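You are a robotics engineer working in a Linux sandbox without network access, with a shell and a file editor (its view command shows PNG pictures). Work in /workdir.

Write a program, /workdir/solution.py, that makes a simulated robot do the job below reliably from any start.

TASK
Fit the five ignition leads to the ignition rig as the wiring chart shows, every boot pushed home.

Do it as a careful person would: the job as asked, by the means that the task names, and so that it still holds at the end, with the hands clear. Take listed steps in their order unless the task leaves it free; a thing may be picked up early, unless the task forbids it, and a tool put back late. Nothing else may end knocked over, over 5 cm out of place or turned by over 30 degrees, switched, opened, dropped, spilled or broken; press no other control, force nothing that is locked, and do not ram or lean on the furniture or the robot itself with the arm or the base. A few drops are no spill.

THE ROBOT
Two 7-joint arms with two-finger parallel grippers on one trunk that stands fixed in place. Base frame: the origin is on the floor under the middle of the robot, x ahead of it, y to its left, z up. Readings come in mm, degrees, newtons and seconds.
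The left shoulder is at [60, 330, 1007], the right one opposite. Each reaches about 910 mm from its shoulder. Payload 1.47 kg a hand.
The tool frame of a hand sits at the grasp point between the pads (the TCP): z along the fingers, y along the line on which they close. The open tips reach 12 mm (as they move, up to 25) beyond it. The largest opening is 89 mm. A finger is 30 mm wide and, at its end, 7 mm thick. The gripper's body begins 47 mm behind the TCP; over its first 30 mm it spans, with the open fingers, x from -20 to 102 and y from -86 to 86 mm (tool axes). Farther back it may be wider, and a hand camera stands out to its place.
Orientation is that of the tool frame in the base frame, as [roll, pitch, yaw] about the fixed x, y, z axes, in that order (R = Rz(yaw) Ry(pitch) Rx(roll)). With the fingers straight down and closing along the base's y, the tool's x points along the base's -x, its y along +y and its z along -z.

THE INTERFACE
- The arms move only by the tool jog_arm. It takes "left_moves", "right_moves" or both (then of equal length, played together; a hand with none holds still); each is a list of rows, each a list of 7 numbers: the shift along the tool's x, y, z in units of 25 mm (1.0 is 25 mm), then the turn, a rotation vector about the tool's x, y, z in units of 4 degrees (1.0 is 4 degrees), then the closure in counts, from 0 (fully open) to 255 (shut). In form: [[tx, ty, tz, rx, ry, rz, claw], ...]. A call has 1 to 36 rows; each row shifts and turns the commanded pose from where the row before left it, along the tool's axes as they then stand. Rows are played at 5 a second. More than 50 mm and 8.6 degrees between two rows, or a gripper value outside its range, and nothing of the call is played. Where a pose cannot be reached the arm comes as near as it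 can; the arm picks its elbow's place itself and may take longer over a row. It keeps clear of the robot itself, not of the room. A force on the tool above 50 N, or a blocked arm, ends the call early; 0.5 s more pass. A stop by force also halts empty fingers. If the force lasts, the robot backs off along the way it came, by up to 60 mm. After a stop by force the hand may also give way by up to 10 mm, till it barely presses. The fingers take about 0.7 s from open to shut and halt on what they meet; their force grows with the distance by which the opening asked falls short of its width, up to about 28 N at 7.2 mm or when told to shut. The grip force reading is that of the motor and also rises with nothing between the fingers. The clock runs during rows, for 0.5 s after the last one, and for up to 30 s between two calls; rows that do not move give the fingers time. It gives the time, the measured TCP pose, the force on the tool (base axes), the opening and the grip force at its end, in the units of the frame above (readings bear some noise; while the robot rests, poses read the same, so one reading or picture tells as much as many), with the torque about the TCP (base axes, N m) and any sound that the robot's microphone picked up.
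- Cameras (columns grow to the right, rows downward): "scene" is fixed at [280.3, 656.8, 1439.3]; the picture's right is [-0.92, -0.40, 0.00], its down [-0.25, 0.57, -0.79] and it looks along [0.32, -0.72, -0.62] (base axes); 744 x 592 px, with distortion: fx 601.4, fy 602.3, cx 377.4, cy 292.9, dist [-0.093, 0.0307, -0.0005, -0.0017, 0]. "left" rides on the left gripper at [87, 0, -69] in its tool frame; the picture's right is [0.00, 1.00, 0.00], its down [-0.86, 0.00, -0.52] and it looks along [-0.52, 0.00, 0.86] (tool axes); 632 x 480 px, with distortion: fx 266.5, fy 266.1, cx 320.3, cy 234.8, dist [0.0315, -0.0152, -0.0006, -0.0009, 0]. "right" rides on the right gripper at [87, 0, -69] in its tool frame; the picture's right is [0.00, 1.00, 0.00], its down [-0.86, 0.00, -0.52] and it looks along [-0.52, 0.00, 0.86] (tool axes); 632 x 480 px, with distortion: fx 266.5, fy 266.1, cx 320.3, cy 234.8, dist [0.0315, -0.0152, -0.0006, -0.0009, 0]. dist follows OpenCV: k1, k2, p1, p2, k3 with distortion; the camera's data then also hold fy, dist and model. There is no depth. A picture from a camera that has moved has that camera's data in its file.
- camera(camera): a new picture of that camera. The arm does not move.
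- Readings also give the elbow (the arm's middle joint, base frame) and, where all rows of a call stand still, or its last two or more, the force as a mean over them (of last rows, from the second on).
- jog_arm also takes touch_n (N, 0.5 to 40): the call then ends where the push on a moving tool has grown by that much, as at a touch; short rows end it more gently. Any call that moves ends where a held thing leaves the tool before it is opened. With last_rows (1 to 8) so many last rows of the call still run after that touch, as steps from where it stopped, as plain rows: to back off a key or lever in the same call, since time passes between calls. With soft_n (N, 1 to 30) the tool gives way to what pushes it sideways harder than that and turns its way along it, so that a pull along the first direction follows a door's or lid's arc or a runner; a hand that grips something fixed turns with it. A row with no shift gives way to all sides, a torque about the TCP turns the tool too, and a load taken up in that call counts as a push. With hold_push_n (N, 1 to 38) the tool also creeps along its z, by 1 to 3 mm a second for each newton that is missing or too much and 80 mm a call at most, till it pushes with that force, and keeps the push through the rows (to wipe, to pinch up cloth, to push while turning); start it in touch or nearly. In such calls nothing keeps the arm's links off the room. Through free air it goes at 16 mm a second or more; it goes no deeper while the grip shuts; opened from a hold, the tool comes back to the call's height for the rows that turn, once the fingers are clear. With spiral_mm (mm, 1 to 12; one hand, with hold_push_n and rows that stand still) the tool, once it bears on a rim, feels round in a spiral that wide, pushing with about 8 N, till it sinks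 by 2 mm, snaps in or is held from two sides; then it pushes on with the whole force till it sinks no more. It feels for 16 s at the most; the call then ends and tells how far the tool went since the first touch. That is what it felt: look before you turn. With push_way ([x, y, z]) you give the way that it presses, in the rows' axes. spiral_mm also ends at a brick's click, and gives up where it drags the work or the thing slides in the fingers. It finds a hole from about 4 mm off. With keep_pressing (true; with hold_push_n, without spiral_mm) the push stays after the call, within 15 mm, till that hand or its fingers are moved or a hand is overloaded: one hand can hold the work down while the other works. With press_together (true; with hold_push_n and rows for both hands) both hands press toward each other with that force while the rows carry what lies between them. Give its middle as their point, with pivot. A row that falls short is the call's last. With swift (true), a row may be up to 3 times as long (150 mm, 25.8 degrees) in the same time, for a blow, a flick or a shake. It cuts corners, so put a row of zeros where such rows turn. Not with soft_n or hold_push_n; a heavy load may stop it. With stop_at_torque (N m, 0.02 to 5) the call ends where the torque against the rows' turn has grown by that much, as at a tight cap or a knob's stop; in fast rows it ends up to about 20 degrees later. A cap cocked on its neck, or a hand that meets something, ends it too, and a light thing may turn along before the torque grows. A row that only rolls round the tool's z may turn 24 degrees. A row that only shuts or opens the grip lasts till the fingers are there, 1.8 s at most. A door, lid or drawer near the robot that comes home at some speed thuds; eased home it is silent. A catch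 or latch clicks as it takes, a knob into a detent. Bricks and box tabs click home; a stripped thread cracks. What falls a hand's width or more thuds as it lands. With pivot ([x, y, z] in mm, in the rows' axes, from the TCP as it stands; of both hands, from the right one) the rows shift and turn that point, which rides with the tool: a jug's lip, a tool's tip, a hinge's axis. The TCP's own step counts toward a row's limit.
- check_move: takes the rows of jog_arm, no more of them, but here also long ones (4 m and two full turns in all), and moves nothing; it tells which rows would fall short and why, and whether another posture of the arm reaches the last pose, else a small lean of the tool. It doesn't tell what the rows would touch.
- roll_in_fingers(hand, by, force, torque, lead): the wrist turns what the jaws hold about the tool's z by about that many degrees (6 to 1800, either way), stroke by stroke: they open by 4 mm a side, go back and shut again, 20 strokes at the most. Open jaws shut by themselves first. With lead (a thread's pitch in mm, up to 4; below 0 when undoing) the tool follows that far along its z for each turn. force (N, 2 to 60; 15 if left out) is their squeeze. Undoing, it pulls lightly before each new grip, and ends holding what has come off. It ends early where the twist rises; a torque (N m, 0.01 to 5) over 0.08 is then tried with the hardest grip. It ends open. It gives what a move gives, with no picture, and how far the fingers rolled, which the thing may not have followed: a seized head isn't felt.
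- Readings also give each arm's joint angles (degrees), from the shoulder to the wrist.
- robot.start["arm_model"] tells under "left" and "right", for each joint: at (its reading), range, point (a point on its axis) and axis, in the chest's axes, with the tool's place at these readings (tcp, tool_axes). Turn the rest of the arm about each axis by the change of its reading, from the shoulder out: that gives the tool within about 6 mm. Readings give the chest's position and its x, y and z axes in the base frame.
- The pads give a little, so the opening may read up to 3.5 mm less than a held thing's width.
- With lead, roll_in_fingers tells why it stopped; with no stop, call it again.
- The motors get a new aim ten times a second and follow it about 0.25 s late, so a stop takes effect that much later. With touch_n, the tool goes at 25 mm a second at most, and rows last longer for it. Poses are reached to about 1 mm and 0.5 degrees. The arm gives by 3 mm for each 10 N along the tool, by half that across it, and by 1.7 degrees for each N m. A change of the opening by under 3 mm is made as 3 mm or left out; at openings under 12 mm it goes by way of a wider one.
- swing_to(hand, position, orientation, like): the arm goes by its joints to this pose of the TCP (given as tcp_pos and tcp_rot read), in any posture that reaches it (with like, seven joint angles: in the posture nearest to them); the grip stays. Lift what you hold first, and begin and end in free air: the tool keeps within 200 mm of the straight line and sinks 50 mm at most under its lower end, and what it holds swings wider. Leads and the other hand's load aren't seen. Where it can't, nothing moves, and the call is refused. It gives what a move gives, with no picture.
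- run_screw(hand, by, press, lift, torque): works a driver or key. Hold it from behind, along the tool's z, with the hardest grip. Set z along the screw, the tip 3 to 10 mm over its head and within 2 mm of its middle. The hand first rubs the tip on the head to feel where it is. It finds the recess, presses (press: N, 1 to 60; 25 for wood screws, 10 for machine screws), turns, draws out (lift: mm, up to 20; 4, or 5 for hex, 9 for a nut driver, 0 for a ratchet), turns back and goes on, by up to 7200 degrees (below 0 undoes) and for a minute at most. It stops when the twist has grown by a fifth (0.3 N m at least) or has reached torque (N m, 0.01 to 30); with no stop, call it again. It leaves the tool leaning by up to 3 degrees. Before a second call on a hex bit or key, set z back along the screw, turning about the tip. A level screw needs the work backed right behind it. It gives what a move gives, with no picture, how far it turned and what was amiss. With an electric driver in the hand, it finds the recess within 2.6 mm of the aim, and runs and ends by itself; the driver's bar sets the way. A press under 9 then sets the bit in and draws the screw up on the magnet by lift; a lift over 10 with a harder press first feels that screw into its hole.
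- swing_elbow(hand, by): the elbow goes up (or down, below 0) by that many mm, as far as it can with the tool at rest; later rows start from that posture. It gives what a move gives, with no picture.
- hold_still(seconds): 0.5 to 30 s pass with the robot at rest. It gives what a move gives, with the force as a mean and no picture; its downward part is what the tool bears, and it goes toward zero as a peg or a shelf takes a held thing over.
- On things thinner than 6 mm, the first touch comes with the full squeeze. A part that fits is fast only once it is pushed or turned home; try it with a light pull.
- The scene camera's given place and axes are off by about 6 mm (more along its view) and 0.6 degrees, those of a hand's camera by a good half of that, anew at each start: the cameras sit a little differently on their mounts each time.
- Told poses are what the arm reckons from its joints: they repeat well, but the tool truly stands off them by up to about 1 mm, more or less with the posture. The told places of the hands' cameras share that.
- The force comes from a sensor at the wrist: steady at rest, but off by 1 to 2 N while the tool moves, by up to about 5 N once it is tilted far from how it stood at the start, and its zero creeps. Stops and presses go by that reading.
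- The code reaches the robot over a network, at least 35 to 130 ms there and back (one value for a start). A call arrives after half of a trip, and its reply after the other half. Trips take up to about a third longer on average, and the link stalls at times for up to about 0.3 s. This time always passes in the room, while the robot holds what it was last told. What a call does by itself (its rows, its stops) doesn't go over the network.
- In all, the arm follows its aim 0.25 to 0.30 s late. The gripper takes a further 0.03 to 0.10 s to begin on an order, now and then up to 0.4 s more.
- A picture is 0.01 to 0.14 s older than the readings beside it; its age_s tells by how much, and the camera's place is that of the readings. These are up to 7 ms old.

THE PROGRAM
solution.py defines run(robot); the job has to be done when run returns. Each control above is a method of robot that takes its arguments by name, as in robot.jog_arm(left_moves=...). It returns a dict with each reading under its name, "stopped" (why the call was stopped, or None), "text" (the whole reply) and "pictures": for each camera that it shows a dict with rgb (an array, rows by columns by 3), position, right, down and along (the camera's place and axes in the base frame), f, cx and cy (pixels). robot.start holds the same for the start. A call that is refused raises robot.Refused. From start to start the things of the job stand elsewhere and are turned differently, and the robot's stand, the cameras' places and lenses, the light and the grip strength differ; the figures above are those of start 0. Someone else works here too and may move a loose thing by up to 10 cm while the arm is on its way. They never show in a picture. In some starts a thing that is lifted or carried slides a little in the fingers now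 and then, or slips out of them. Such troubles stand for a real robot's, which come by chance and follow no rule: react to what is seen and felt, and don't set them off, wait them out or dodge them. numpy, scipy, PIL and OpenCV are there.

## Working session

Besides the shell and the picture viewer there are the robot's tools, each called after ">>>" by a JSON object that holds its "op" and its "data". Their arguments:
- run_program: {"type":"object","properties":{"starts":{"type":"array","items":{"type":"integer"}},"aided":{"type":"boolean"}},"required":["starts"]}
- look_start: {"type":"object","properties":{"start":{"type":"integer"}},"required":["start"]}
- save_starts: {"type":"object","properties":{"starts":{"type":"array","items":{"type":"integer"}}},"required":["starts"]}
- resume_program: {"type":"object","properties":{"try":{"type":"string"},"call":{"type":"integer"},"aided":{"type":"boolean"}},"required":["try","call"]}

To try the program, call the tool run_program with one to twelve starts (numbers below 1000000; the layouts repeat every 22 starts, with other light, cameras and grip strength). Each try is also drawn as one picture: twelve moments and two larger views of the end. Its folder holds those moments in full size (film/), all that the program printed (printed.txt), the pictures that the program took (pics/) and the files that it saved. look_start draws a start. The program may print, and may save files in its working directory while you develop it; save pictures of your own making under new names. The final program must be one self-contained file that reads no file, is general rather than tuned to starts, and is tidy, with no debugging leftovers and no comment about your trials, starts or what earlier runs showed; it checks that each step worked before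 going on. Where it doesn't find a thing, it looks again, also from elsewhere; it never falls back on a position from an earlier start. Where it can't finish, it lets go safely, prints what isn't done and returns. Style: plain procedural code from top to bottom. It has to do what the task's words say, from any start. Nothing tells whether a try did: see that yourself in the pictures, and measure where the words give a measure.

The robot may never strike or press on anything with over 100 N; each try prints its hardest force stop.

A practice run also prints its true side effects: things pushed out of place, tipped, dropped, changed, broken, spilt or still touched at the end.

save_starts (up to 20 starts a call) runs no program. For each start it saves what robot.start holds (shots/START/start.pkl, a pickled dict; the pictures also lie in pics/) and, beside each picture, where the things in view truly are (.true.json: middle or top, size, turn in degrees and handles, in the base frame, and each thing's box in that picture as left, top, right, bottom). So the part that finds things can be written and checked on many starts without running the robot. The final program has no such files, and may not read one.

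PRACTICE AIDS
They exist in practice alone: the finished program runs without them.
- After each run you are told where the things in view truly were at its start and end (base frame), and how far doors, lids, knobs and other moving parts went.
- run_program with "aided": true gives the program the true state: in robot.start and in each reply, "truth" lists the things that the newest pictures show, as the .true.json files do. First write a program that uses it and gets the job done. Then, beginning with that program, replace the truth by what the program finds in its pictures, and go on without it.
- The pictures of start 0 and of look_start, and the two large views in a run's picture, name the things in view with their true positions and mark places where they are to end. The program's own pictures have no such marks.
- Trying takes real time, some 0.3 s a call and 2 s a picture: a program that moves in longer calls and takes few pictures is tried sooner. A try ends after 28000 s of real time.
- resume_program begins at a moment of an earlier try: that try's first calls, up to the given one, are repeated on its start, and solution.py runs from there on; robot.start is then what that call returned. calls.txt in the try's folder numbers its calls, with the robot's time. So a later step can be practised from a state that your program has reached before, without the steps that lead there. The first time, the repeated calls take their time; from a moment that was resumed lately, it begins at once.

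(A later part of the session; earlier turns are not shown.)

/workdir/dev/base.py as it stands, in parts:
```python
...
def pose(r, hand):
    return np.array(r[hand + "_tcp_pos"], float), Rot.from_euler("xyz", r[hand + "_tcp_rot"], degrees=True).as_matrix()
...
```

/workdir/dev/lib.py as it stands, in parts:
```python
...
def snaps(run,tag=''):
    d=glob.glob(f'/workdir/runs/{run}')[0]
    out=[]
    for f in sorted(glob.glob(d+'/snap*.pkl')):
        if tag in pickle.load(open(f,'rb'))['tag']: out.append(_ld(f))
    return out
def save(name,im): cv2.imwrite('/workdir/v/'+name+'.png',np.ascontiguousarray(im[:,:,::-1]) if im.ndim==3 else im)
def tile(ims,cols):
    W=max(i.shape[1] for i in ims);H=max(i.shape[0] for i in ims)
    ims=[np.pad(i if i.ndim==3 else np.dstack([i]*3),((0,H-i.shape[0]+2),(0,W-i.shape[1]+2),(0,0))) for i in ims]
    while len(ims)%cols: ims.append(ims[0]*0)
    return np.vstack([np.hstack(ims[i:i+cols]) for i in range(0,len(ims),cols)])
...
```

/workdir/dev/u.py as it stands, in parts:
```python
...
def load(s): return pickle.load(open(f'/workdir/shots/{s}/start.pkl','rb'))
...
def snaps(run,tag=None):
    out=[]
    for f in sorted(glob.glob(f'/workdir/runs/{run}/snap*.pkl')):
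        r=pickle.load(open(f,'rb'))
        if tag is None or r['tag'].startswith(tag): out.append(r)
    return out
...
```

```bash
cd /workdir && d=$(ls -d runs/*_start47 | tail -1); grep -v "snap\|^   move" $d/log.txt | cut -c1-700; grep "^   move" $d/log.txt | awk '{for(i=1;i<=NF;i++) if($i=="off" && $(i+1)>3) print}' | cut -c1-260 | head -12
```

```text
{'stopped': None, 'text': 'left hand would fall short: row 1 (row 1: the arm is stretched; short by 212.0 mm and 0.0 degrees; no clear posture reaches the last pose from here)', 'left hand would fall short': 'row 1 (row 1: the arm is stretched; short by 212.0 mm and 0.0 degrees; no clear posture reaches the last pose from here)'}
TEST right 0 0 0 depth 17.0 [366.0, -231.0, 747.0] -5.0 90 wrist dir [-0. -0.  1.]
  touch at -1.2
  HELD w 14.7 in tool [-8.9  0.2 18. ] tilt 90 yaw -5.0
TEST right 15 0 0 depth 19.1 [366.0, -231.0, 747.0] -5.0 90 wrist dir [0.02 0.26 0.97]
  touch at -2.8
  HELD w 0.0 in tool [-1.7  0.9 64.7] tilt 90 yaw -5.0
TEST right 0 12 0 depth 20.9 [365.0, -233.0, 747.0] -5.0 90 wrist dir [-0.21  0.02  0.98]
  touch at -0.5
  HELD w 15.6 in tool [-8.5 -0.1 21.4] tilt 90 yaw -5.0
TEST right 0 20 0 depth 23.4 [365.0, -233.0, 747.0] -5.0 90 wrist dir [-0.34  0.03  0.94]
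  touch at -0.5
  HELD w 15.3 in tool [-9.2  0.1 23.8] tilt 90 yaw -5.0
TEST right 0 28 0 depth 26.0 [364.0, -233.0, 747.0] -5.0 90 wrist dir [-0.47  0.04  0.88]
  touch at -0.6
  HELD w 13.5 in tool [-9.4 -0.5 25.5] tilt 90 yaw -5.0
TEST right 15 15 0 depth 24.1 [363.0, -233.0, 747.0] -5.0 90 wrist dir [-0.23  0.28  0.93]
  touch at -2.3
  HELD w 15.3 in tool [-9.  -0.9 28.5] tilt 91 yaw -4.0
TEST right 0 0 70 depth 21.5 [363.0, -234.0, 747.0] -5.0 90 wrist dir [-0. -0.  1.]
  touch at -1.2
  HELD w 5.7 in tool [-79.1  -2.8  24.1] tilt 83 yaw -29.0
TEST right 0 0 0 depth 17.0 [307.0, -239.0, 747.0] -1.0 90 wrist dir [-0. -0.  1.]
  touch at -1.2
  HELD w 14.7 in tool [-9.1  0.7 17.8] tilt 90 yaw 0.0
TEST right 15 0 0 depth 19.1 [307.0, -239.0, 747.0] -1.0 90 wrist dir [0.   0.26 0.97]
  touch at -2.7
  HELD w 14.7 in tool [-9.6 -0.4 24.2] tilt 90 yaw -1.0
TEST left 0 0 0 depth 16.0 [318.0, 298.0, 748.0] -2.0 90 wrist dir [-0. -0.  1.]
  touch at -1.1
  HELD w 11.7 in tool [-9.6  0.2 17. ] tilt 90 yaw -2.0
TEST left 15 0 0 depth 18.1 [318.0, 299.0, 748.0] -2.0 90 wrist dir [-0.01 -0.26  0.97]
  touch at -2.5
  HELD w 11.7 in tool [-8.8  0.3 23. ] tilt 90 yaw -2.0
TEST left 0 20 0 depth 22.7 [318.0, 299.0, 748.0] -2.0 90 wrist dir [-0.34  0.01  0.94]
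  touch at -0.3
  HELD w 12.9 in tool [-7.8  0.  22.9] tilt 90 yaw -2.0
TEST left 25 0 0 depth 19.3 [411.0, 301.0, 748.0] -6.0 90 wrist dir [-0.04 -0.42  0.91]
  touch at -4.4
  HELD w 11.7 in tool [-8.8  0.1 27.3] tilt 89 yaw -9.0
TEST left 0 28 0 depth 25.4 [411.0, 301.0, 748.0] -6.0 90 wrist dir [-0.47  0.05  0.88]
  touch at -0.1
  HELD w 12.0 in tool [-9.4 -1.3 24.5] tilt 90 yaw -6.0
   move 11.3 r [367.0, -222.5, 765.2] [-179.9, 0.2, 84.9] off 5.2 F [0.1, -0.1, 0.9] w 23.7 j7 -64.2 stopped in row 6 (right hand): the force on the tool changed by as much as was asked; the commanded pose now lies on the row's line, as far  
   move 25.3 r [367.1, -216.6, 768.2] [180.0, 15.0, 85.2] off 6.8 F [-0.4, -0.5, 0.7] w 23.7 j7 -42.3 stopped in row 6 (right hand): the force on the tool changed by as much as was asked; the commanded pose now lies on the row's line, as far  
   move 30.6 r [367.8, -213.1, 779.8] [-179.9, 15.1, 84.8] off 10.1 F [-7.8, -3.7, 29.0] w 0.0 j7 -41.8  
   move 34.3 r [364.4, -233.4, 846.9] [-179.9, -0.1, 90.0] off 10.5 F [0.1, 0.6, -0.1] w 24.0 j7 -59.6  
   move 40.0 r [362.3, -224.3, 768.1] [167.9, 0.1, 84.9] off 4.6 F [0.3, 0.2, -0.5] w 24.0 j7 -31.7 stopped in row 8 (right hand): the force on the tool changed by as much as was asked; the commanded pose now lies on the row's line, as far  
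   move 54.3 r [357.9, -223.3, 769.6] [159.9, 0.0, 85.0] off 4.6 F [-0.1, -0.2, -0.3] w 24.3 j7 10.7 stopped in row 8 (right hand): the force on the tool changed by as much as was asked; the commanded pose now lies on the row's line, as far  
   move 70.0 r [352.7, -222.9, 770.7] [152.1, -0.2, 85.1] off 4.6 F [0.3, -0.7, -1.0] w 24.3 j7 46.7 stopped in row 8 (right hand): the force on the tool changed by as much as was asked; the commanded pose now lies on the row's line, as far  
   move 84.5 r [357.8, -216.7, 771.6] [164.4, 14.3, 81.1] off 6.3 F [0.2, -0.6, -0.2] w 23.7 j7 -10.1 stopped in row 6 (right hand): the force on the tool changed by as much as was asked; the commanded pose now lies on the row's line, as far  
   move 99.0 r [370.1, -155.2, 765.2] [-180.0, 0.1, 85.2] off 5.2 F [-0.2, 0.2, 0.0] w 24.3 j7 -56.5 stopped in row 7 (right hand): the force on the tool changed by as much as was asked; the commanded pose now lies on the row's line, as far  
   move 114.3 r [307.1, -230.4, 765.2] [-179.9, -0.1, 89.2] off 5.2 F [-0.2, 0.4, 0.2] w 23.7 j7 -63.4 stopped in row 7 (right hand): the force on the tool changed by as much as was asked; the commanded pose now lies on the row's line, as far  
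   move 128.2 r [307.0, -224.5, 768.1] [-179.9, 15.0, 89.1] off 6.7 F [-0.4, -0.4, 0.9] w 23.7 j7 -39.4 stopped in row 5 (right hand): the force on the tool changed by as much as was asked; the commanded pose now lies on the row's line, as far  
   move 145.8 l [317.5, 289.3, 765.1] [-179.9, 0.1, -92.1] off 5.1 F [0.0, -0.2, 0.3] w 26.1 j7 -73.4 stopped in row 8 (left hand): the force on the tool changed by as much as was asked; the commanded pose now lies on the row's line, as far a 
```

```bash
cd /workdir && d=runs/012_start47; grep -v "snap" $d/log.txt | awk '/TEST right 15 0 0/ && !a {a=1;n=9} /TEST left 0 0 0/ {n=10} /TEST left 15/ {n=10} n>0 {print; n--}' | cut -c1-330; grep -n "w 1[0-7]\.\|width" runs/00[456]_start3/printed.txt | cut -c1-170 | head -12; cat dev/e3.py | head -30
```

```text
TEST right 15 0 0 depth 19.1 [366.0, -231.0, 747.0] -5.0 90 wrist dir [0.02 0.26 0.97]
   move 21.8 r [367.8, -203.5, 813.4] [180.0, 15.1, 85.1] off 1.0 F [-0.2, -0.1, 0.2] w 23.7 j7 -40.6  
   move 23.5 r [366.8, -215.9, 770.0] [-179.9, 15.1, 85.2] off 0.6 F [-0.2, -0.7, -0.1] w 23.7 j7 -42.1  
   move 25.3 r [367.1, -216.6, 768.2] [180.0, 15.0, 85.2] off 6.8 F [-0.4, -0.5, 0.7] w 23.7 j7 -42.3 stopped in row 6 (right hand): the force on the tool changed by as much as was asked; the commanded pose now lies on the row's line, as far  
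  touch at -2.8
   move 26.7 r [367.1, -215.8, 769.0] [180.0, 15.0, 84.7] off 0.6 F [-0.2, -0.6, 0.2] w 14.7 j7 -41.9  
   move 28.8 r [366.8, -215.6, 809.1] [180.0, 15.0, 84.7] off 0.7 F [-0.4, -0.3, -0.1] w 0.0 j7 -40.9 stopped in row 7 (right hand): the held thing left the tool; the commanded pose is now the measured one 
  HELD w 0.0 in tool [-1.7  0.9 64.7] tilt 90 yaw -5.0
   move 30.6 r [367.8, -213.1, 779.8] [-179.9, 15.1, 84.8] off 10.1 F [-7.8, -3.7, 29.0] w 0.0 j7 -41.8  
TEST left 0 0 0 depth 16.0 [318.0, 298.0, 748.0] -2.0 90 wrist dir [-0. -0.  1.]
   move 141.9 l [316.5, 289.2, 813.9] [-179.9, 0.1, -92.1] off 1.2 F [-0.1, -0.2, -0.4] w 26.1 j7 -71.8  
   move 143.6 l [317.4, 289.0, 769.1] [180.0, 0.1, -92.1] off 0.3 F [0.3, -0.2, -0.3] w 26.1 j7 -73.1  
   move 145.8 l [317.5, 289.3, 765.1] [-179.9, 0.1, -92.1] off 5.1 F [0.0, -0.2, 0.3] w 26.1 j7 -73.4 stopped in row 8 (left hand): the force on the tool changed by as much as was asked; the commanded pose now lies on the row's line, as far a 
  touch at -1.1
   move 147.2 l [317.6, 288.9, 766.4] [-179.9, 0.1, -92.1] off 0.5 F [0.1, -0.9, 0.0] w 11.7 j7 -73.3  
   move 149.3 l [317.9, 289.4, 806.0] [179.7, -0.1, -92.1] off 0.5 F [-0.1, -0.7, -0.4] w 11.7 j7 -72.6  
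  HELD w 11.7 in tool [-9.6  0.2 17. ] tilt 90 yaw -2.0
   move 151.2 l [317.1, 289.3, 766.3] [179.7, -0.1, -92.1] off 1.0 F [-0.3, 0.0, -0.2] w 11.7 j7 -74.1  
   move 152.6 l [317.6, 288.5, 766.6] [179.7, -0.1, -91.6] off 0.8 F [0.0, -0.3, -0.2] w 26.4 j7 -73.5  
TEST left 15 0 0 depth 18.1 [318.0, 299.0, 748.0] -2.0 90 wrist dir [-0.01 -0.26  0.97]
   move 156.1 l [317.9, 271.7, 813.6] [179.9, 14.9, -91.7] off 1.1 F [0.0, -0.6, -0.3] w 26.4 j7 -51.9  
   move 158.0 l [316.9, 283.8, 769.7] [-179.9, 15.1, -92.0] off 0.9 F [-0.1, -0.5, -0.4] w 26.4 j7 -47.4  
   move 159.8 l [317.5, 284.7, 767.9] [-179.8, 15.0, -92.0] off 6.5 F [0.1, -0.7, -0.1] w 26.4 j7 -47.2 stopped in row 6 (left hand): the force on the tool changed by as much as was asked; the commanded pose now lies on the row's line, as far a 
  touch at -2.5
   move 161.3 l [317.1, 284.7, 769.1] [-179.8, 15.0, -92.0] off 0.5 F [0.0, -0.5, -0.7] w 11.7 j7 -47.4  
   move 163.4 l [317.9, 284.6, 809.0] [179.7, 14.8, -92.1] off 0.5 F [-0.2, -0.4, -0.9] w 11.7 j7 -53.7  
  HELD w 11.7 in tool [-8.8  0.3 23. ] tilt 90 yaw -2.0
   move 165.3 l [317.4, 284.5, 770.0] [-179.9, 15.1, -92.0] off 0.1 F [0.2, -0.5, -0.7] w 11.7 j7 -47.7  
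   move 166.8 l [317.2, 284.5, 770.0] [-179.9, 15.1, -92.0] off 0.3 F [0.3, -0.6, -0.6] w 25.5 j7 -47.7  
runs/004_start3/printed.txt:8:grip t 9.1 right [399.5, -300.2, 950.2] [-180.0, 0.0, 179.9] F [-0.1, -0.1, 0.2] T [0.02, -0.01, 0.0] w 12.0 g 0.0 q [35.2, -27.4, -27.4, 14
runs/005_start3/printed.txt:7:grip 10.7 r [332.3, -404.6, 938.5] F [0.1, -0.2, 0.2] T [0.03, 0.01, 0.0] w 16.8  
runs/005_start3/printed.txt:14:grip 26.5 l [459.8, 291.4, 768.2] F [-0.1, 0.3, 0.1] T [0.01, 0.0, 0.0] w 11.2  
runs/005_start3/printed.txt:16:go 28.4 l [459.1, 292.3, 829.3] F [-0.1, 0.1, -0.5] T [-0.01, -0.02, 0.0] w 11.2  
runs/005_start3/printed.txt:17:go 33.4 l [513.3, 261.8, 819.5] F [0.0, -0.1, -0.4] T [0.0, -0.04, 0.02] w 16.8  
runs/005_start3/printed.txt:19:push 34.4 l [523.4, 262.0, 819.6] F [-0.1, -0.2, -0.4] T [0.0, -0.04, 0.03] w 16.8  
runs/005_start3/printed.txt:20:push 35.2 l [524.9, 262.7, 819.4] F [-0.3, -0.2, -0.3] T [0.03, -0.06, 0.03] w 16.8  
runs/005_start3/printed.txt:21:push 36.0 l [526.9, 262.7, 819.4] F [-0.3, -0.1, -0.2] T [-0.01, -0.07, 0.02] w 16.8  
runs/005_start3/printed.txt:22:push 36.8 l [528.8, 261.8, 818.6] F [-2.6, -1.0, -0.3] T [-0.01, -0.02, 0.0] w 16.8  
runs/005_start3/printed.txt:23:push 37.8 l [530.9, 261.6, 818.6] F [-1.7, -1.9, -2.2] T [-0.07, 0.05, -0.05] w 16.8  
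runs/005_start3/printed.txt:24:push 38.7 l [532.1, 261.7, 818.5] F [-2.1, -1.9, -1.7] T [-0.04, 0.03, -0.04] w 16.8  
runs/005_start3/printed.txt:25:push 39.5 l [532.6, 261.6, 818.7] F [-5.0, -2.0, -0.5] T [-0.06, 0.02, -0.05] w 16.8  
def boots(r):
    t=r.get('truth')
    if isinstance(t,dict): t=t['things']
    return [(b['name'],b['centre'],b.get('yaw'),b.get('tilt')) for b in t if 'boot' in b['name']]
def fit(hand,c,yaw,back,sock,tipd):
    u=np.array([np.cos(np.radians(yaw)),np.sin(np.radians(yaw)),0])
    g=np.array(c)-back*u
    go(hand,[g[0],g[1],830],tool(yaw),claw=140,still=2); snap(hand)
    go(hand,[g[0],g[1],745],touch_n=4,step=10); 
    p,R=pose(st.r,hand)
    go(hand,[g[0],g[1],p[2]+1.5],tool(yaw))
    grip(hand,255); snap(hand)
    p,R=pose(st.r,hand); dz=p[2]-c[2]; print('dz',dz)
    go(hand,[g[0],g[1],830],step=20,still=2); snap(hand)
    go(hand,[sock[0]-back-tipd-15,sock[1],sock[2]+dz],tool(0),step=20,turn=5,still=3); snap(hand)
    print([b for b in boots(st.robot.camera(camera=hand)) if b[1][2]>760])
    for i in range(22):
        p,R=pose(st.r,hand)
        st.r=st.robot.jog_arm(**{hand+'_moves':[[-(10 if i==0 else 2)/25,0,0,0,0,0,255]]}); show('push',hand)
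        pass
        if st.r[hand+'_contact_force'][0]<-36 or st.r['stopped']: break
    snap(hand); print([b for b in boots(st.robot.camera(camera=hand)) if b[1][2]>760])


def up(hand): print([b for b in boots(st.robot.camera(camera=hand)) if b[1][2]>760])
def run(robot):
    init(robot); hand='left'
    for i in range(10):
        st.r=st.robot.jog_arm(**{hand+'_moves':[[-2/25,0,0,0,0,0,255]]}); show('push',hand)
        if st.r[hand+'_contact_force'][0]<-36 or st.r['stopped']: break
```

```bash
cd /workdir/dev && cat > t13.py <<'EOF'
from lib import *
ss=snaps('012_start47'); ims=[]
for s in ss[1::2]:
    im=s['view'].rgb[170:400,240:400][::-1,::-1]
    im=(255*(im/255.)**0.55).astype(np.uint8)
    im=cv2.resize(im,None,fx=1.7,fy=1.7,interpolation=cv2.INTER_CUBIC)
    cv2.putText(im,'%s %s'%(s['cam'][0],s['reading'][s['cam']+'_width']),(5,20),0,0.6,(0,255,0),2); ims.append(im)
save('m1',tile(ims,7))
EOF
python3 t13.py
```

```text
(no output)
```

View /workdir/v/m1.png

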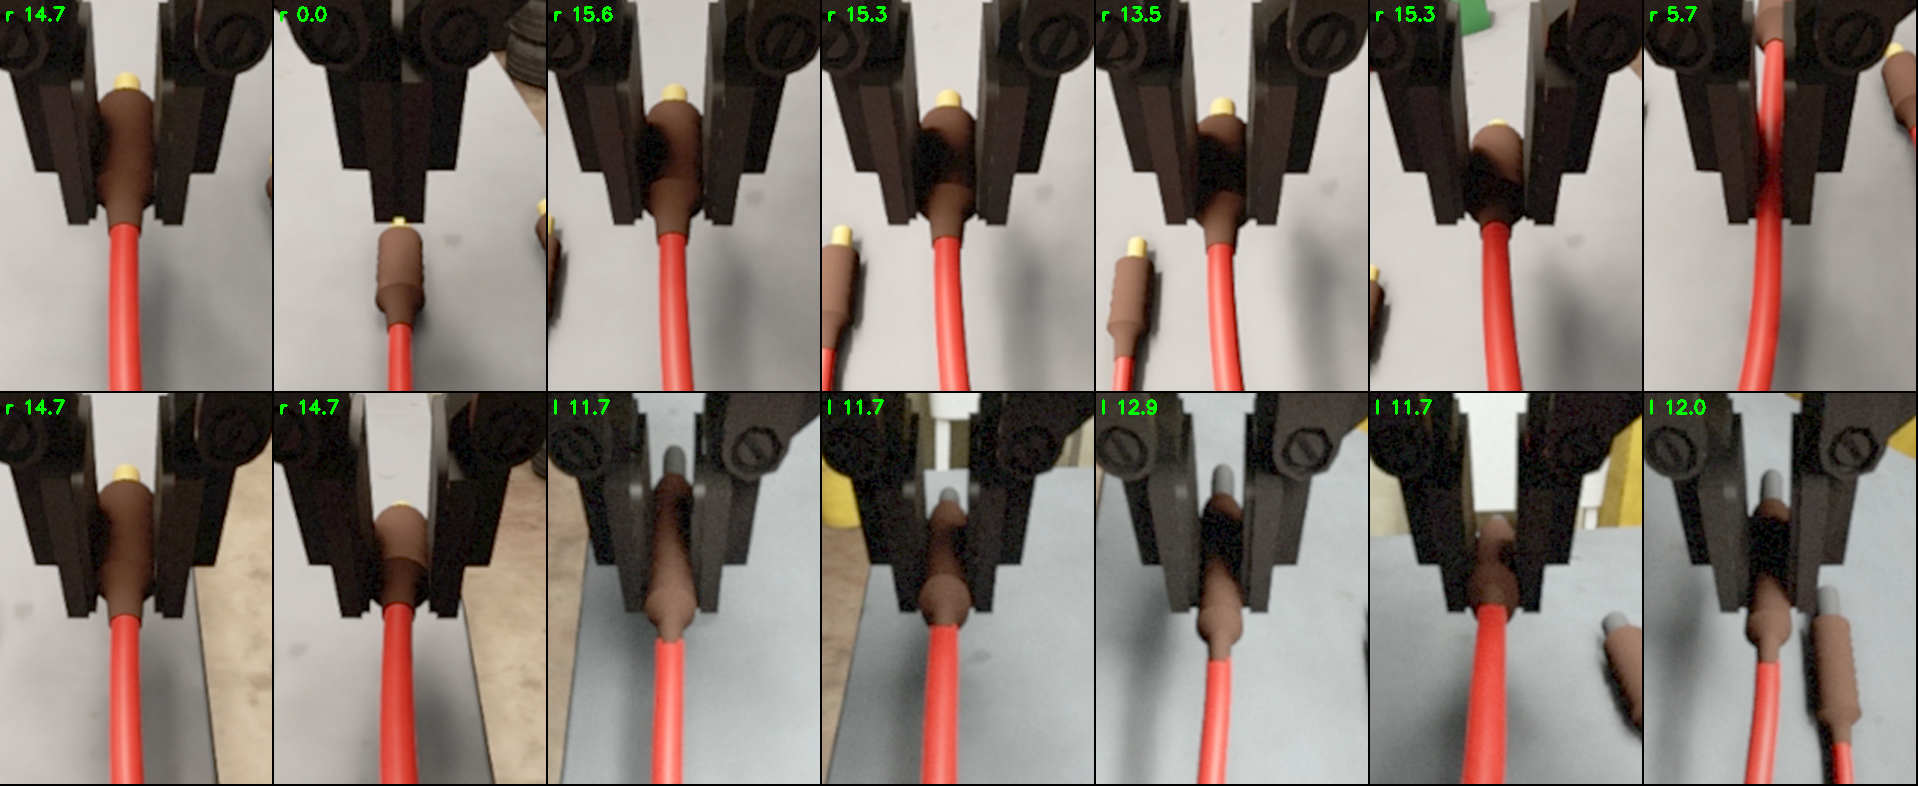

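```bash
cd /workdir && mkdir -p old && cp src/*.py old/ && rm src/[a-y]_*.py
cat > src/a_head.py <<'EOF'
"""Fit the five ignition leads to the ignition rig as its wiring chart shows.

Lengths are in mm and angles in degrees. A pose is a pair (place, axes). Unless said otherwise, all is in the
rig's frame: its origin is the mouth of the distributor's middle tower, x points into the rig, y left and z up.
"""
import itertools
from types import SimpleNamespace

import cv2
import numpy as np
from scipy.optimize import least_squares, linear_sum_assignment, minimize
from scipy.spatial.transform import Rotation

AHEAD, LEFT, UP = np.eye(3)

# The robot.
HANDS = ("left", "right")
SIDE = {"left": 1.0, "right": -1.0}
CAMERA_MOUNT = np.array([87.0, 0.0, -69.0])
CAMERA_AXIS = np.array([-0.518, 0.0, 0.855])
FULL_OPENING = 88.8
FINGER_LENGTH, FINGER_WIDTH, FINGER_THICKNESS = 25.0, 30.0, 7.0

# The rig: where the sockets lie along its front, and how far the bench is below them.
SOCKETS = {"1": 325.0, "2": 265.0, "3": 205.0, "4": 145.0, "A": 60.0, "B": 30.0,
           "middle": 0.0, "C": -30.0, "D": -60.0, "coil": -140.0}
CAP_CENTRE = np.array([54.0, 0.0, 20.0])
BENCH = -59.2
USUAL_BENCH_HEIGHT = 740.0

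# The leads: a boot's radius, and how far its parts lie ahead of its centre.
BOOTS = {"long": SimpleNamespace(radius=9.0, tip=33.0, front=13.5, rear=-29.0, tail=-41.5, grip=-11.0),
         "short": SimpleNamespace(radius=8.0, tip=22.5, front=10.0, rear=-19.0, tail=-31.0, grip=-10.0)}
CABLE_LENGTH = {"red": 472.0, "blue": 280.0}
CABLE_RADIUS = 3.5

# Colours, against the bench's grey: hue, its tolerance and the least saturation.
COLOURS = {"brown": (35.0, 17.0, 0.28), "brass": (85.0, 27.0, 0.3), "red": (3.0, 15.0, 0.5), "blue": (222.0, 25.0, 0.35)}
BROWN, BRASS, RED, BLUE = range(4)
CHANNEL = {"red": RED, "blue": BLUE}

# The map of the bench has cells of 1 mm.
MAP_X, MAP_Y = np.arange(-310.0, 110.0), np.arange(-540.0, 600.0)
MAP_HEIGHT = BENCH + 7.0


class Stuck(Exception):
    """The job cannot be carried on."""
EOF
cat > src/b_geom.py <<'EOF'


# ---------------------------------------------------------------- geometry

def length(v):
    return np.linalg.norm(v, axis=-1)


def unit(v):
    return v / np.maximum(length(v), 1e-9)[..., None]


def wrap(angle):
    return (angle + 180.0) % 360.0 - 180.0


def ramp(value, low, high):
    return np.clip((value - low) / (high - low), 0.0, 1.0)


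def grid(xs, ys, zs):
    return np.stack(np.meshgrid(xs, ys, zs, indexing="ij"), -1).squeeze()


def direction(heading, pitch=0.0):
    h, p = np.broadcast_arrays(np.radians(heading), np.radians(pitch))
    return np.stack([np.cos(h) * np.cos(p), np.sin(h) * np.cos(p), np.sin(p)], -1)


def heading_of(v):
    return np.degrees(np.arctan2(v[..., 1], v[..., 0]))


def turn_about_z(angle):
    return Rotation.from_euler("z", angle, degrees=True).as_matrix()


def tool_axes(heading, lean=0.0, roll=0.0):
    """Fingers down with the camera behind them, leaned forward and rolled to the right about the heading."""
    return Rotation.from_euler("ZXY", [heading, roll, -lean], degrees=True).as_matrix() @ np.diag([-1.0, 1.0, -1.0])


def angle_between(axes, other):
    return float(np.degrees(Rotation.from_matrix(axes.T @ other).magnitude()))


def compose(frame, pose):
    """A pose that is given in a frame, as seen from outside that frame."""
    return frame[0] + frame[1] @ pose[0], frame[1] @ pose[1]


def relative(frame, pose):
    """A pose as seen from a frame."""
    return frame[1].T @ (pose[0] - frame[0]), frame[1].T @ pose[1]


def shifted(pose, shift):
    return pose[0] + shift, pose[1]


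def mouth(socket):
    return SOCKETS[socket] * LEFT


# ---------------------------------------------------------------- pictures

def view_of(picture, error, rig):
    """A picture with its camera's pose in the rig's frame, corrected by the camera's mounting error."""
    told = np.asarray(picture["position"]), np.stack([picture["right"], picture["down"], picture["along"]], 1)
    place, axes = relative(rig, compose(told, (error[:3], Rotation.from_rotvec(error[3:], degrees=True).as_matrix())))
    return SimpleNamespace(rgb=picture["rgb"], place=place, axes=axes, focal=np.array([picture["f"], picture["fy"]]),
                           centre=np.array([picture["cx"], picture["cy"]]), dist=np.asarray(picture["dist"], float))


def project(view, points):
    """Pixels of points; those behind or far beside the camera land outside the picture."""
    q = (points - view.place) @ view.axes
    depth = np.maximum(q[..., 2], 1.0)
    x, y = np.clip(q[..., 0] / depth, -1.6, 1.6), np.clip(q[..., 1] / depth, -1.3, 1.3)
    k1, k2, p1, p2, _ = view.dist
    r2 = x * x + y * y
    gain = 1 + k1 * r2 + k2 * r2 * r2
    u = x * gain + 2 * p1 * x * y + p2 * (r2 + 2 * x * x)
    v = y * gain + p1 * (r2 + 2 * y * y) + 2 * p2 * x * y
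    return np.stack([u, v], -1) * view.focal + view.centre


def in_picture(view, points, margin=0.0):
    pixels = project(view, points)
    return np.all((pixels >= margin) & (pixels <= np.array(view.rgb.shape[1::-1]) - 1 - margin), -1)


def sample(image, pixels):
    """Values of an image at a two-dimensional array of pixels."""
    return cv2.remap(image, pixels.astype(np.float32), None, cv2.INTER_LINEAR)


def blurred(image, sigma):
    return cv2.GaussianBlur(image.astype(np.float32), (0, 0), sigma)


def bench_colour(view):
    """The colour of the bench's grey top in this picture."""
    points = grid(np.arange(-270.0, 0.0, 4.0), np.arange(-460.0, 520.0, 4.0), [BENCH])
    colours = sample(view.rgb, project(view, points)).reshape(-1, 3).astype(np.float32)
    colours = colours[colours.min(1) > np.maximum(40.0, 0.7 * colours.max(1))]
    return np.median(colours, 0) if len(colours) > 30 else np.full(3, 160.0, np.float32)


def colour_shares(rgb, grey):
    """How far each pixel shows each of the COLOURS, from 0 to 1."""
    red, green, blue = np.moveaxis(np.log(blurred(rgb, 0.6) / grey + 0.03), -1, 0)
    hue, saturation = np.degrees(np.arctan2(green - blue, red - green)), np.hypot(green - blue, red - green)
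    return np.dstack([ramp(tolerance - np.abs(wrap(hue - middle)), -4.0, 4.0) * ramp(saturation, least - 0.15, least + 0.15)
                      for middle, tolerance, least in COLOURS.values()]).astype(np.float32)
EOF
cat > src/c_rig.py <<'EOF'


# ---------------------------------------------------------------- seeing the rig

def find_cap(view):
    """Where the rig's origin lies, judged by the distributor's round orange cap; None if that is not in view."""
    points = grid(np.arange(-240.0, 260.0, 3.0), np.arange(-340.0, 360.0, 3.0), [CAP_CENTRE[2]])
    red, green, blue = np.moveaxis(sample(view.rgb, project(view, points)) / bench_colour(view), -1, 0)
    orange = (red > 1.3 * green) & (red < 3.3 * green) & (red > 0.55) & (green < 1.9 * blue)
    x, y = np.mgrid[-63:64:3, -63:64:3]
    cap, around = np.hypot(x, y) < 38, (np.hypot(x, y) > 48) & (np.hypot(x, y) < 63) & (x > -10)
    score = cv2.filter2D(orange.astype(np.float32), -1, (cap / cap.sum() - around / around.sum()).astype(np.float32))
    return points[np.unravel_index(score.argmax(), score.shape)] - CAP_CENTRE if score.max() > 0.5 else None


def ring_match(view, socket, reach, cell):
    """How well the light ring round a socket's mouth fits at shifts (y, z) of up to reach."""
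    inner, outer = (6.1, 7.4) if socket.isdigit() else (4.0, 5.2)
    half, shifts = int((outer + 2.5) / cell), int(reach / cell)
    radius = np.hypot(*np.mgrid[-half:half + 1, -half:half + 1]) * cell
    disc = (radius < outer + 2.5).astype(np.float32)
    pattern = blurred(np.select([radius < inner, radius < outer], [0.1, 1.0], 0.3), 0.45 / cell)
    pattern = disc * (pattern - np.average(pattern, weights=disc))
    span = np.arange(-half - shifts, half + shifts + 1) * cell
    patch = sample(view.rgb, project(view, grid([0.0], SOCKETS[socket] + span, span)))
    grey = np.sqrt(patch[..., 1:].astype(np.float32).mean(-1) + 5.0)
    product, total, squares = (cv2.matchTemplate(image, kernel, cv2.TM_CCORR) for image, kernel in
                               ((grey, pattern / np.linalg.norm(pattern)), (grey, disc), (grey * grey, disc)))
    return product / np.sqrt(np.maximum(squares - total * total / disc.sum(), 0.02 * disc.sum()))


def best_shift(match, cell):
    peak = np.array(np.unravel_index(match.argmax(), match.shape))
    return np.r_[0.0, (peak - (len(match) - 1) / 2) * cell]


def find_rings(picture, error, rig, depths, headings=(0.0,)):
    """Pixels of the socket rings in a picture, and the rig's pose as this picture alone suggests it."""
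    sockets = [s for s in SOCKETS if in_picture(view_of(picture, error, rig), mouth(s), 25)]
    if not sockets:
        return {}, rig
    best, best_rig = -1.0, rig
    for depth, heading in itertools.product(depths, headings):
        trial = compose(rig, (depth * AHEAD, turn_about_z(heading)))
        view = view_of(picture, error, trial)
        total = sum(np.maximum(cv2.dilate(ring_match(view, s, 22.0, 0.6), np.ones((3, 3))), 0) ** 3 for s in sockets)
        if total.max() > best:
            best, best_rig = total.max(), compose(trial, (best_shift(total, 0.6), np.eye(3)))
    view, rings = view_of(picture, error, best_rig), {}
    for socket in sockets:
        match = ring_match(view, socket, 3.0, 0.2)
        if match.max() > 0.72 and np.abs(best_shift(match, 0.2)).max() < 2.9:
            rings[socket] = project(view, mouth(socket) + best_shift(match, 0.2))
    return rings, best_rig


def adjust(job, sightings):
    """Fit the rig's pose and the cameras' mounting errors to the rings seen. Gives the usual miss in pixels."""
    spread = np.tile([4.0, 4.0, 6.0, 0.4, 0.4, 0.4], 2)

    def misses(x):
        rows = []
        for hand, picture, rings in sightings:
            view = view_of(picture, x[4:10] if hand == "left" else x[10:], (x[:3], turn_about_z(x[3])))
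            rows += [project(view, mouth(s)) - pixel for s, pixel in rings.items()]
        return np.r_[np.ravel(rows) / 0.5, x[4:] / spread]

    start = np.r_[job.rig[0], heading_of(job.rig[1] @ AHEAD), job.camera_error["left"], job.camera_error["right"]]
    fit = least_squares(misses, start, loss="soft_l1", f_scale=1.5)
    job.rig = fit.x[:3], turn_about_z(fit.x[3])
    job.camera_error = {"left": fit.x[4:10], "right": fit.x[10:]}
    return 0.5 * float(np.median(np.abs(fit.fun[:-12])))
EOF
cat > src/e_leads.py <<'EOF'


# ---------------------------------------------------------------- seeing the leads

def bench_map(views):
    """The colour shares on the bench as seen from above, each cell from the camera that is nearest over it."""
    points = grid(MAP_X, MAP_Y, [MAP_HEIGHT])
    shares, nearest = np.zeros(points.shape[:2] + (4,), np.float32), np.full(points.shape[:2], np.inf)
    for view in views:
        distance = np.where(in_picture(view, points, 2), length(points - view.place), np.inf)
        shares[distance < nearest] = sample(view.shares, project(view, points))[distance < nearest]
        nearest = np.minimum(distance, nearest)
    return shares


def cells_of(points):
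    """Row and column of points on the map of the bench."""
    return (np.clip(np.rint(points[..., 0] - MAP_X[0]), 0, len(MAP_X) - 1).astype(int),
            np.clip(np.rint(points[..., 1] - MAP_Y[0]), 0, len(MAP_Y) - 1).astype(int))


def patch_mean(image, centres, headings, alongs, acrosses):
    """The mean of a map over points that are laid out along and across each heading from its centre."""
    offsets = grid(alongs, acrosses, [0.0]).reshape(-1, 3)
    points = (centres[..., None, :] + offsets[:, :1] * direction(headings)[..., None, :]
              + offsets[:, 1:2] * direction(headings + 90.0)[..., None, :])
    return image[cells_of(points)].mean(-1)


def boot_scores(shares, kind, centres, headings):
    """How much the map looks like a boot of this kind at each place, up to about 1."""
    size, brown, cable = BOOTS[kind], shares[..., BROWN], shares[..., RED] + shares[..., BLUE]
    body = np.linspace(size.rear + 2, size.front - 2, 7)
    nose = np.linspace(size.front + 3, size.front + 10, 3)
    neck = np.linspace(size.tail + 2, size.rear - 5, 2)
    brass = patch_mean(shares[..., BRASS], centres, headings, nose, [-1.5, 1.5])
    return (0.55 * patch_mean(brown, centres, headings, body, np.linspace(2.5 - size.radius, size.radius - 2.5, 3))
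            + 0.12 * patch_mean(brown, centres, headings, neck, [-1.5, 1.5])
            + 0.18 * patch_mean(cable, centres, headings, size.tail - np.array([3.0, 6.0, 10.0]), [-1.0, 1.0])
            + 0.15 * (brass if kind == "short" else 1.0 - 2.0 * brass)
            - 0.25 * patch_mean(brown, centres, headings, nose, [-4.0, 0.0, 4.0])
            - 0.15 * patch_mean(brown, centres, headings, neck, [-7.5, 7.5])
            - 0.3 * patch_mean(brown, centres, headings, body, [-size.radius - 2.5, size.radius + 2.5]))


def find_boots(shares):
    """The loose boots on a map of the bench."""
    points = grid(MAP_X, MAP_Y, [MAP_HEIGHT])
    solid = (cv2.blur(shares[..., BROWN], (9, 9)) > 0.4) & (cv2.blur(shares[..., BROWN], (51, 51)) < 0.7)
    solid &= (points[..., 0] < 5.0) | (points[..., 1] < -190.0) | (points[..., 1] > 395.0)
    centres, headings = points[::2, ::2][solid[::2, ::2]], np.arange(-180.0, 180.0, 6.0)
    scores = np.array([[boot_scores(shares, kind, centres, np.full(len(centres), heading)) for heading in headings]
                       for kind in BOOTS])
    boots = []
    while scores.size and scores.max() > 0.62:
        kind, heading, centre = np.unravel_index(scores.argmax(), scores.shape)
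        boot = SimpleNamespace(kind=list(BOOTS)[kind], centre=centres[centre].copy(), heading=headings[heading], pitch=0.0)
        boot.centre[2] = BENCH + BOOTS[boot.kind].radius
        behind = BOOTS[boot.kind].tail - np.arange(2.0, 9.0)
        boot.colour = max(CHANNEL, key=lambda colour: patch_mean(
            shares[..., CHANNEL[colour]], boot.centre, boot.heading, behind, [-1.0, 1.0]))
        boot.score = scores.max()  #DEV
        boots.append(boot)
        along, across, _ = ((centres - boot.centre) @ turn_about_z(boot.heading)).T
        scores[..., (along > BOOTS[boot.kind].tail) & (along < BOOTS[boot.kind].tip) & (np.abs(across) < 11)] = 0.0
    return boots


def point_on(boot, along):
    return boot.centre + along * direction(boot.heading, boot.pitch)


def tail_of(boot):
    return point_on(boot, BOOTS[boot.kind].tail)


def trace_cable(shares, boot, others):
    """Follow a boot's cable over the map. Gives the cheapest way (cost, points) to each other boot, and to none."""
    step, wanted = 6.0, CABLE_LENGTH[boot.colour]
    own = blurred(shares[..., CHANNEL[boot.colour]], 1.3)
    toll = (1.0 - own) * (1.0 - 0.6 * np.clip(blurred(shares.sum(-1), 1.3) - own, 0.0, 1.0))
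    bends = np.array([0.0, -5.0, 5.0, -11.0, 11.0, -19.0, 19.0])
    paths, headings, costs = tail_of(boot)[None, None], np.array([boot.heading + 180.0]), np.zeros(1)
    ways = [(np.inf, None)] * len(others)
    for count in range(1, int(wanted / step) + 7):
        headings = (headings[:, None] + bends).ravel()
        ends = np.repeat(paths[:, -1], len(bends), 0) + step * direction(headings)
        costs = (costs[:, None] + (bends / 30.0) ** 2).ravel() + toll[cells_of(ends)]
        order = np.argsort(costs)
        states = np.c_[ends[:, :2] / 2.5, headings / 10.0].round()[order]
        keep = order[np.sort(np.unique(states, axis=0, return_index=True)[1])[:300]]
        paths = np.concatenate([paths[keep // len(bends)], ends[keep, None]], 1)
        headings, costs = headings[keep], costs[keep]
        for index, other in enumerate(others):
            totals = (costs + ((count * step - wanted) / 8.0) ** 2 + (length(paths[:, -1] - tail_of(other)) / 5.0) ** 2
                      + (wrap(headings - other.heading) / 25.0) ** 2)
            if totals.min() < ways[index][0]:
                ways[index] = totals.min(), paths[totals.argmin()]
        if count == int(wanted / step):
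            open_way = costs[0], paths[0]
    return ways, open_way


def pair_up(shares, boots, wrong_pairs):
    """Group the boots into leads, each with one or two boots and the course of its cable from the first."""
    red = [boot for boot in boots if boot.colour == "red"]
    blue = sorted((boot for boot in boots if boot.colour == "blue"), key=lambda boot: -boot.centre[1])
    leads = []
    for firsts, seconds in (([b for b in red if b.kind == "long"], [b for b in red if b.kind == "short"]), (blue[:1], blue[1:2])):
        traced = [trace_cable(shares, boot, seconds) for boot in firsts]
        costs = np.full((len(firsts), len(seconds)), 60.0)
        for row, column in np.ndindex(costs.shape):
            pair = np.array([firsts[row].centre, seconds[column].centre])
            if all(length(pair - wrong).max() > 15.0 for wrong in wrong_pairs):
                costs[row, column] = min(traced[row][0][column][0], 60.0)
        partners = {row: column for row, column in zip(*linear_sum_assignment(costs)) if costs[row, column] < 60.0}
        for row, boot in enumerate(firsts):
            ends = [boot, seconds[partners[row]]] if row in partners else [boot]
            cost, path = traced[row][0][partners[row]] if row in partners else traced[row][1]
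            leads.append(SimpleNamespace(colour=boot.colour, boots=ends, path=path, cost=cost))
        for column, boot in enumerate(seconds):
            if column not in partners.values():
                cost, path = trace_cable(shares, boot, [])[1]
                leads.append(SimpleNamespace(colour=boot.colour, boots=[boot], path=path, cost=cost))
    return leads


def outline(view, boot):
    """Points just inside and just outside a boot's outline as this view sees it, and the colour that lies inside."""
    size, axis = BOOTS[boot.kind], direction(boot.heading, boot.pitch)
    across = unit(np.cross(axis, view.place - boot.centre))
    facing = np.cross(across, axis)
    sides = [(along, size.radius - 0.5, BROWN) for along in np.linspace(size.rear + 2, size.front - 2, 8)]
    sides += [(size.tail + 2.5, 4.0, BROWN), (size.tail + 6.0, 4.3, BROWN)]
    arcs = [(size.front, size.radius - 0.5, angle, 1.0, BROWN) for angle in np.radians([-50, -33, -17, 0, 17, 33, 50])]
    arcs += [(size.tail, CABLE_RADIUS, angle, -1.0, BROWN) for angle in np.radians([-40, -20, 0, 20, 40])]
    rows = [(along * axis + sign * radius * across, sign * across, colour) for along, radius, colour in sides for sign in (-1, 1)]
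    rows += [(along * axis + radius * (np.cos(angle) * facing + np.sin(angle) * across), sign * axis, colour)
             for along, radius, angle, sign, colour in arcs]
    points, normals, colours = map(np.array, zip(*rows))
    return boot.centre + points - 1.2 * normals, boot.centre + points + 1.2 * normals, colours


def refine_boot(views, boot):
    """The boot's pose that fits its outline best in all these views, with the quality of that fit up to 1."""
    def placed(x):
        return SimpleNamespace(kind=boot.kind, colour=boot.colour, centre=boot.centre + x[:3],
                               heading=boot.heading + 2.0 * x[3], pitch=boot.pitch + 2.0 * x[4])

    def misfit(x, images):
        total = 0.0
        for view, image in zip(views, images):
            inside, outside, _ = outline(view, placed(x))
            values = sample(image, project(view, np.stack([inside, outside])))
            total += np.mean(values[0] - values[1]) / len(views)
        return 0.0005 * (x[2] ** 2 + x[4] ** 2) - total

    x = np.zeros(5)
    for sigma, reach in ((3.0, 3.0), (0.8, 1.0)):
        images = [blurred(view.shares[..., BROWN], sigma) for view in views]
        fit = minimize(misfit, x, args=(images,), method="Nelder-Mead",
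                       options={"initial_simplex": np.vstack([x, x + reach * np.eye(5)]), "xatol": 0.05, "fatol": 0.001})
        x = fit.x
    return placed(x), -fit.fun
EOF
cat > dev/lib.py <<'EOF'
import sys,glob,pickle,os,time
sys.path.insert(0,'/workdir/dev')
import numpy as np,cv2
np.set_printoptions(precision=2,suppress=True,linewidth=170)
for _f in sorted(glob.glob('/workdir/src/[a-y]_*.py')):
    exec(compile(open(_f).read(),_f,'exec'),globals())
def trace(*a,**k): pass
def log(*a): pass
def keep_picture(*a,**k): pass
def rundir(run): return sorted(glob.glob(f'/workdir/runs/{run}'))[-1]
def snap(run,n): return _ld(f'{rundir(run)}/snap{n:03d}.pkl')
def _ld(f):
    r=pickle.load(open(f,'rb')); r['picture']['rgb']=cv2.imdecode(r['picture']['rgb'],1); r['file']=f
    if r['rig'] is None: r['rig']=(np.array([640.,-65,798]),0.)
    if np.ndim(r['rig'][1])==0: r['rig']=(r['rig'][0],turn_about_z(r['rig'][1]))
    v=r['view']=view_of(r['picture'],r['error'],r['rig']); v.shares=colour_shares(v.rgb,bench_colour(v))
    t=r.get('truth'); r['things']=(t['things'] if isinstance(t,dict) else t) or []
    for t in r['things']:
        if 'centre' in t: t['c']=relative(r['rig'],(np.array(t['centre'],float),np.eye(3)))[0]
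    return r
def snaps(run,tag=''):
    return [_ld(f) for f in sorted(glob.glob(rundir(run)+'/snap*.pkl')) if tag in pickle.load(open(f,'rb'))['tag']]
def save(name,im): cv2.imwrite('/workdir/v/'+name+'.png',np.ascontiguousarray(im[:,:,::-1]) if im.ndim==3 else im)
def tile(ims,cols):
    W=max(i.shape[1] for i in ims);H=max(i.shape[0] for i in ims)
    ims=[np.pad(i if i.ndim==3 else np.dstack([i]*3),((0,H-i.shape[0]+2),(0,W-i.shape[1]+2),(0,0))) for i in ims]
    while len(ims)%cols: ims.append(ims[0]*0)
    return np.vstack([np.hstack(ims[i:i+cols]) for i in range(0,len(ims),cols)])
def layout_dir(L):
    return [d for d in sorted(glob.glob(f'/workdir/runs/*_start{44+L}')) if os.path.basename(d)[:3] in ('009','010','011')][0].split('/')[-1]
def truth_boots(ss):
    return list({tuple(t['centre']):t for s in ss for t in s['things'] if 'boot' in t['name']}.values())
def rgb_map(views):
    P=grid(MAP_X,MAP_Y,[MAP_HEIGHT]); best=np.full(P.shape[:2],1e9); im=np.zeros(P.shape,np.uint8)
    for v in views:
        d=np.where(in_picture(v,P,2),length(P-v.place),2e9); m=d<best; best[m]=d[m]
        im[m]=np.clip(sample(v.rgb,project(v,P))[m]/bench_colour(v)*170,0,255)
    return im
def px(p): return (int(round(p[1]-MAP_Y[0])),int(round(p[0]-MAP_X[0])))
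PAL=[(0,255,0),(255,255,0),(0,255,255),(255,0,255),(255,255,255),(0,0,0),(255,140,0),(120,0,255),(0,120,0),(0,0,120)]
def draw_leads(im,leads):
    for l,c in zip(leads,PAL*2):
        cv2.polylines(im,[np.array([px(p) for p in l.path])],False,c,2)
        for b in l.boots: cv2.line(im,px(tail_of(b)),px(point_on(b,BOOTS[b.kind].tip)),c,3); cv2.circle(im,px(b.centre),5 if b.kind=='long' else 3,c,-1)
    return im
def upright(im,text='',sc=1.0):
    im=cv2.resize(np.ascontiguousarray(im[::-1,::-1]),None,fx=sc,fy=sc,interpolation=cv2.INTER_AREA if sc<1 else cv2.INTER_CUBIC)
    cv2.putText(im,text,(5,18),0,0.55,(0,255,0),2); return im
EOF
cat > dev/t14.py <<'EOF'
from lib import *
ims=[]
for L in range(22):
    ss=snaps(layout_dir(L),'survey'); views=[s['view'] for s in ss]; T=truth_boots(ss)
    t0=time.time(); m=bench_map(views); t1=time.time(); boots=find_boots(m); t2=time.time(); leads=pair_up(m,boots,[]); t3=time.time()
    err=[]
    for t in T:
        b=min(boots,key=lambda b:length(b.centre-t['c']))
        err.append((length(b.centre[:2]-t['c'][:2]),abs(wrap(2*(b.heading-t['yaw']-90)))/2,b.kind==t['name'].split()[0]))
    err=np.array(err)
    print(L,len(T),len(boots),'pos',np.sort(err[:,0])[-2:],'head',np.sort(err[:,1])[-2:],'kinds',int(err[:,2].sum()),'score',np.sort([b.score for b in boots])[:2],'cost',[(round(l.cost),len(l.path)*6-6) for l in leads],'%.1f %.1f %.1f'%(t1-t0,t2-t1,t3-t2))
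    ims.append(upright(draw_leads(rgb_map(views),leads),f'L{L}',0.57))
save('m1',tile(ims[:12],3)); save('m2',tile(ims[12:],3))
EOF
cd dev && python3 t14.py
```

```text
0 10 10 pos [2.04 4.62] head [3. 3.] kinds 10 score [0.83 0.9 ] cost [(4, 474), (4, 468), (3, 474), (6, 474), (4, 276)] 0.5 1.9 0.7
1 10 10 pos [2.06 2.29] head [2. 5.] kinds 10 score [0.86 0.89] cost [(5, 468), (6, 468), (3, 468), (7, 474), (4, 276)] 0.4 1.7 0.7
2 10 10 pos [2.6  3.18] head [ 5. 10.] kinds 10 score [0.83 0.89] cost [(3, 474), (3, 474), (3, 468), (2, 468), (7, 276)] 0.4 1.8 0.6
3 10 10 pos [2.24 2.3 ] head [3. 3.] kinds 10 score [0.89 0.92] cost [(3, 468), (4, 468), (4, 468), (4, 468), (3, 276)] 0.4 1.8 0.7
4 10 10 pos [2.97 3.32] head [4. 6.] kinds 10 score [0.86 0.87] cost [(4, 474), (3, 468), (4, 468), (4, 468), (6, 276)] 0.4 2.1 0.8
5 10 10 pos [3.04 4.56] head [4. 7.] kinds 10 score [0.84 0.91] cost [(3, 468), (7, 474), (3, 474), (3, 468), (7, 270)] 0.5 2.2 0.6
6 10 10 pos [2.84 3.01] head [13. 15.] kinds 10 score [0.85 0.86] cost [(5, 474), (3, 468), (3, 468), (3, 474), (4, 276)] 0.4 1.6 0.7
7 10 10 pos [3.01 3.19] head [3. 4.] kinds 10 score [0.9  0.91] cost [(3, 468), (3, 468), (3, 474), (4, 468), (3, 276)] 0.4 1.9 0.7
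8 10 10 pos [1.98 2.44] head [3. 4.] kinds 10 score [0.89 0.92] cost [(3, 468), (3, 468), (4, 468), (3, 468), (2, 276)] 0.4 1.7 0.7
9 10 10 pos [2.61 3.3 ] head [3. 6.] kinds 10 score [0.89 0.91] cost [(7, 468), (5, 468), (4, 474), (4, 468), (10, 276)] 0.4 1.9 0.7
10 10 10 pos [2.82 2.87] head [4. 7.] kinds 10 score [0.85 0.88] cost [(3, 474), (3, 468), (4, 474), (3, 468), (6, 468), (2, 276)] 0.4 1.9 0.9
11 10 10 pos [2.67 3.27] head [ 7. 12.] kinds 10 score [0.84 0.87] cost [(3, 468), (3, 474), (3, 474), (4, 468), (2, 276)] 0.4 1.8 0.7
12 10 10 pos [2.47 2.87] head [4. 4.] kinds 10 score [0.9  0.91] cost [(3, 474), (4, 468), (5, 474), (3, 468), (3, 276)] 0.5 1.9 0.7
13 10 10 pos [3.16 5.09] head [5. 7.] kinds 10 score [0.86 0.87] cost [(7, 468), (4, 468), (4, 468), (4, 468), (9, 270)] 0.4 1.6 0.7
14 10 10 pos [2.39 2.59] head [ 6. 11.] kinds 10 score [0.87 0.91] cost [(1, 468), (3, 468), (3, 474), (3, 468), (4, 276)] 0.4 2.0 0.7
15 10 10 pos [3.41 3.88] head [3. 3.] kinds 10 score [0.91 0.92] cost [(4, 468), (3, 468), (3, 468), (2, 468), (3, 270)] 0.5 1.9 0.6
16 10 10 pos [2.99 3.19] head [2. 3.] kinds 10 score [0.91 0.92] cost [(3, 468), (3, 474), (4, 474), (2, 468), (3, 276)] 0.4 1.8 0.7
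17 10 9 pos [  6.29 149.81] head [ 6. 31.] kinds 10 score [0.81 0.91] cost [(3, 468), (3, 468), (5, 468), (3, 474), (3, 276)] 0.4 2.1 0.7
18 10 10 pos [2.42 5.31] head [ 9. 11.] kinds 10 score [0.66 0.68] cost [(3, 474), (4, 468), (4, 474), (3, 468), (10, 270)] 0.5 2.1 0.7
19 10 10 pos [2.3  3.03] head [2. 4.] kinds 10 score [0.9  0.92] cost [(4, 468), (3, 468), (3, 474), (2, 468), (3, 276)] 0.4 2.0 0.7
20 10 10 pos [2.87 3.02] head [ 4. 15.] kinds 10 score [0.84 0.88] cost [(3, 468), (3, 468), (6, 468), (3, 468), (6, 276)] 0.4 2.0 0.7
21 10 10 pos [2.62 2.9 ] head [ 7. 11.] kinds 10 score [0.85 0.93] cost [(4, 468), (3, 468), (4, 474), (9, 474), (6, 276)] 0.4 1.8 0.7
```

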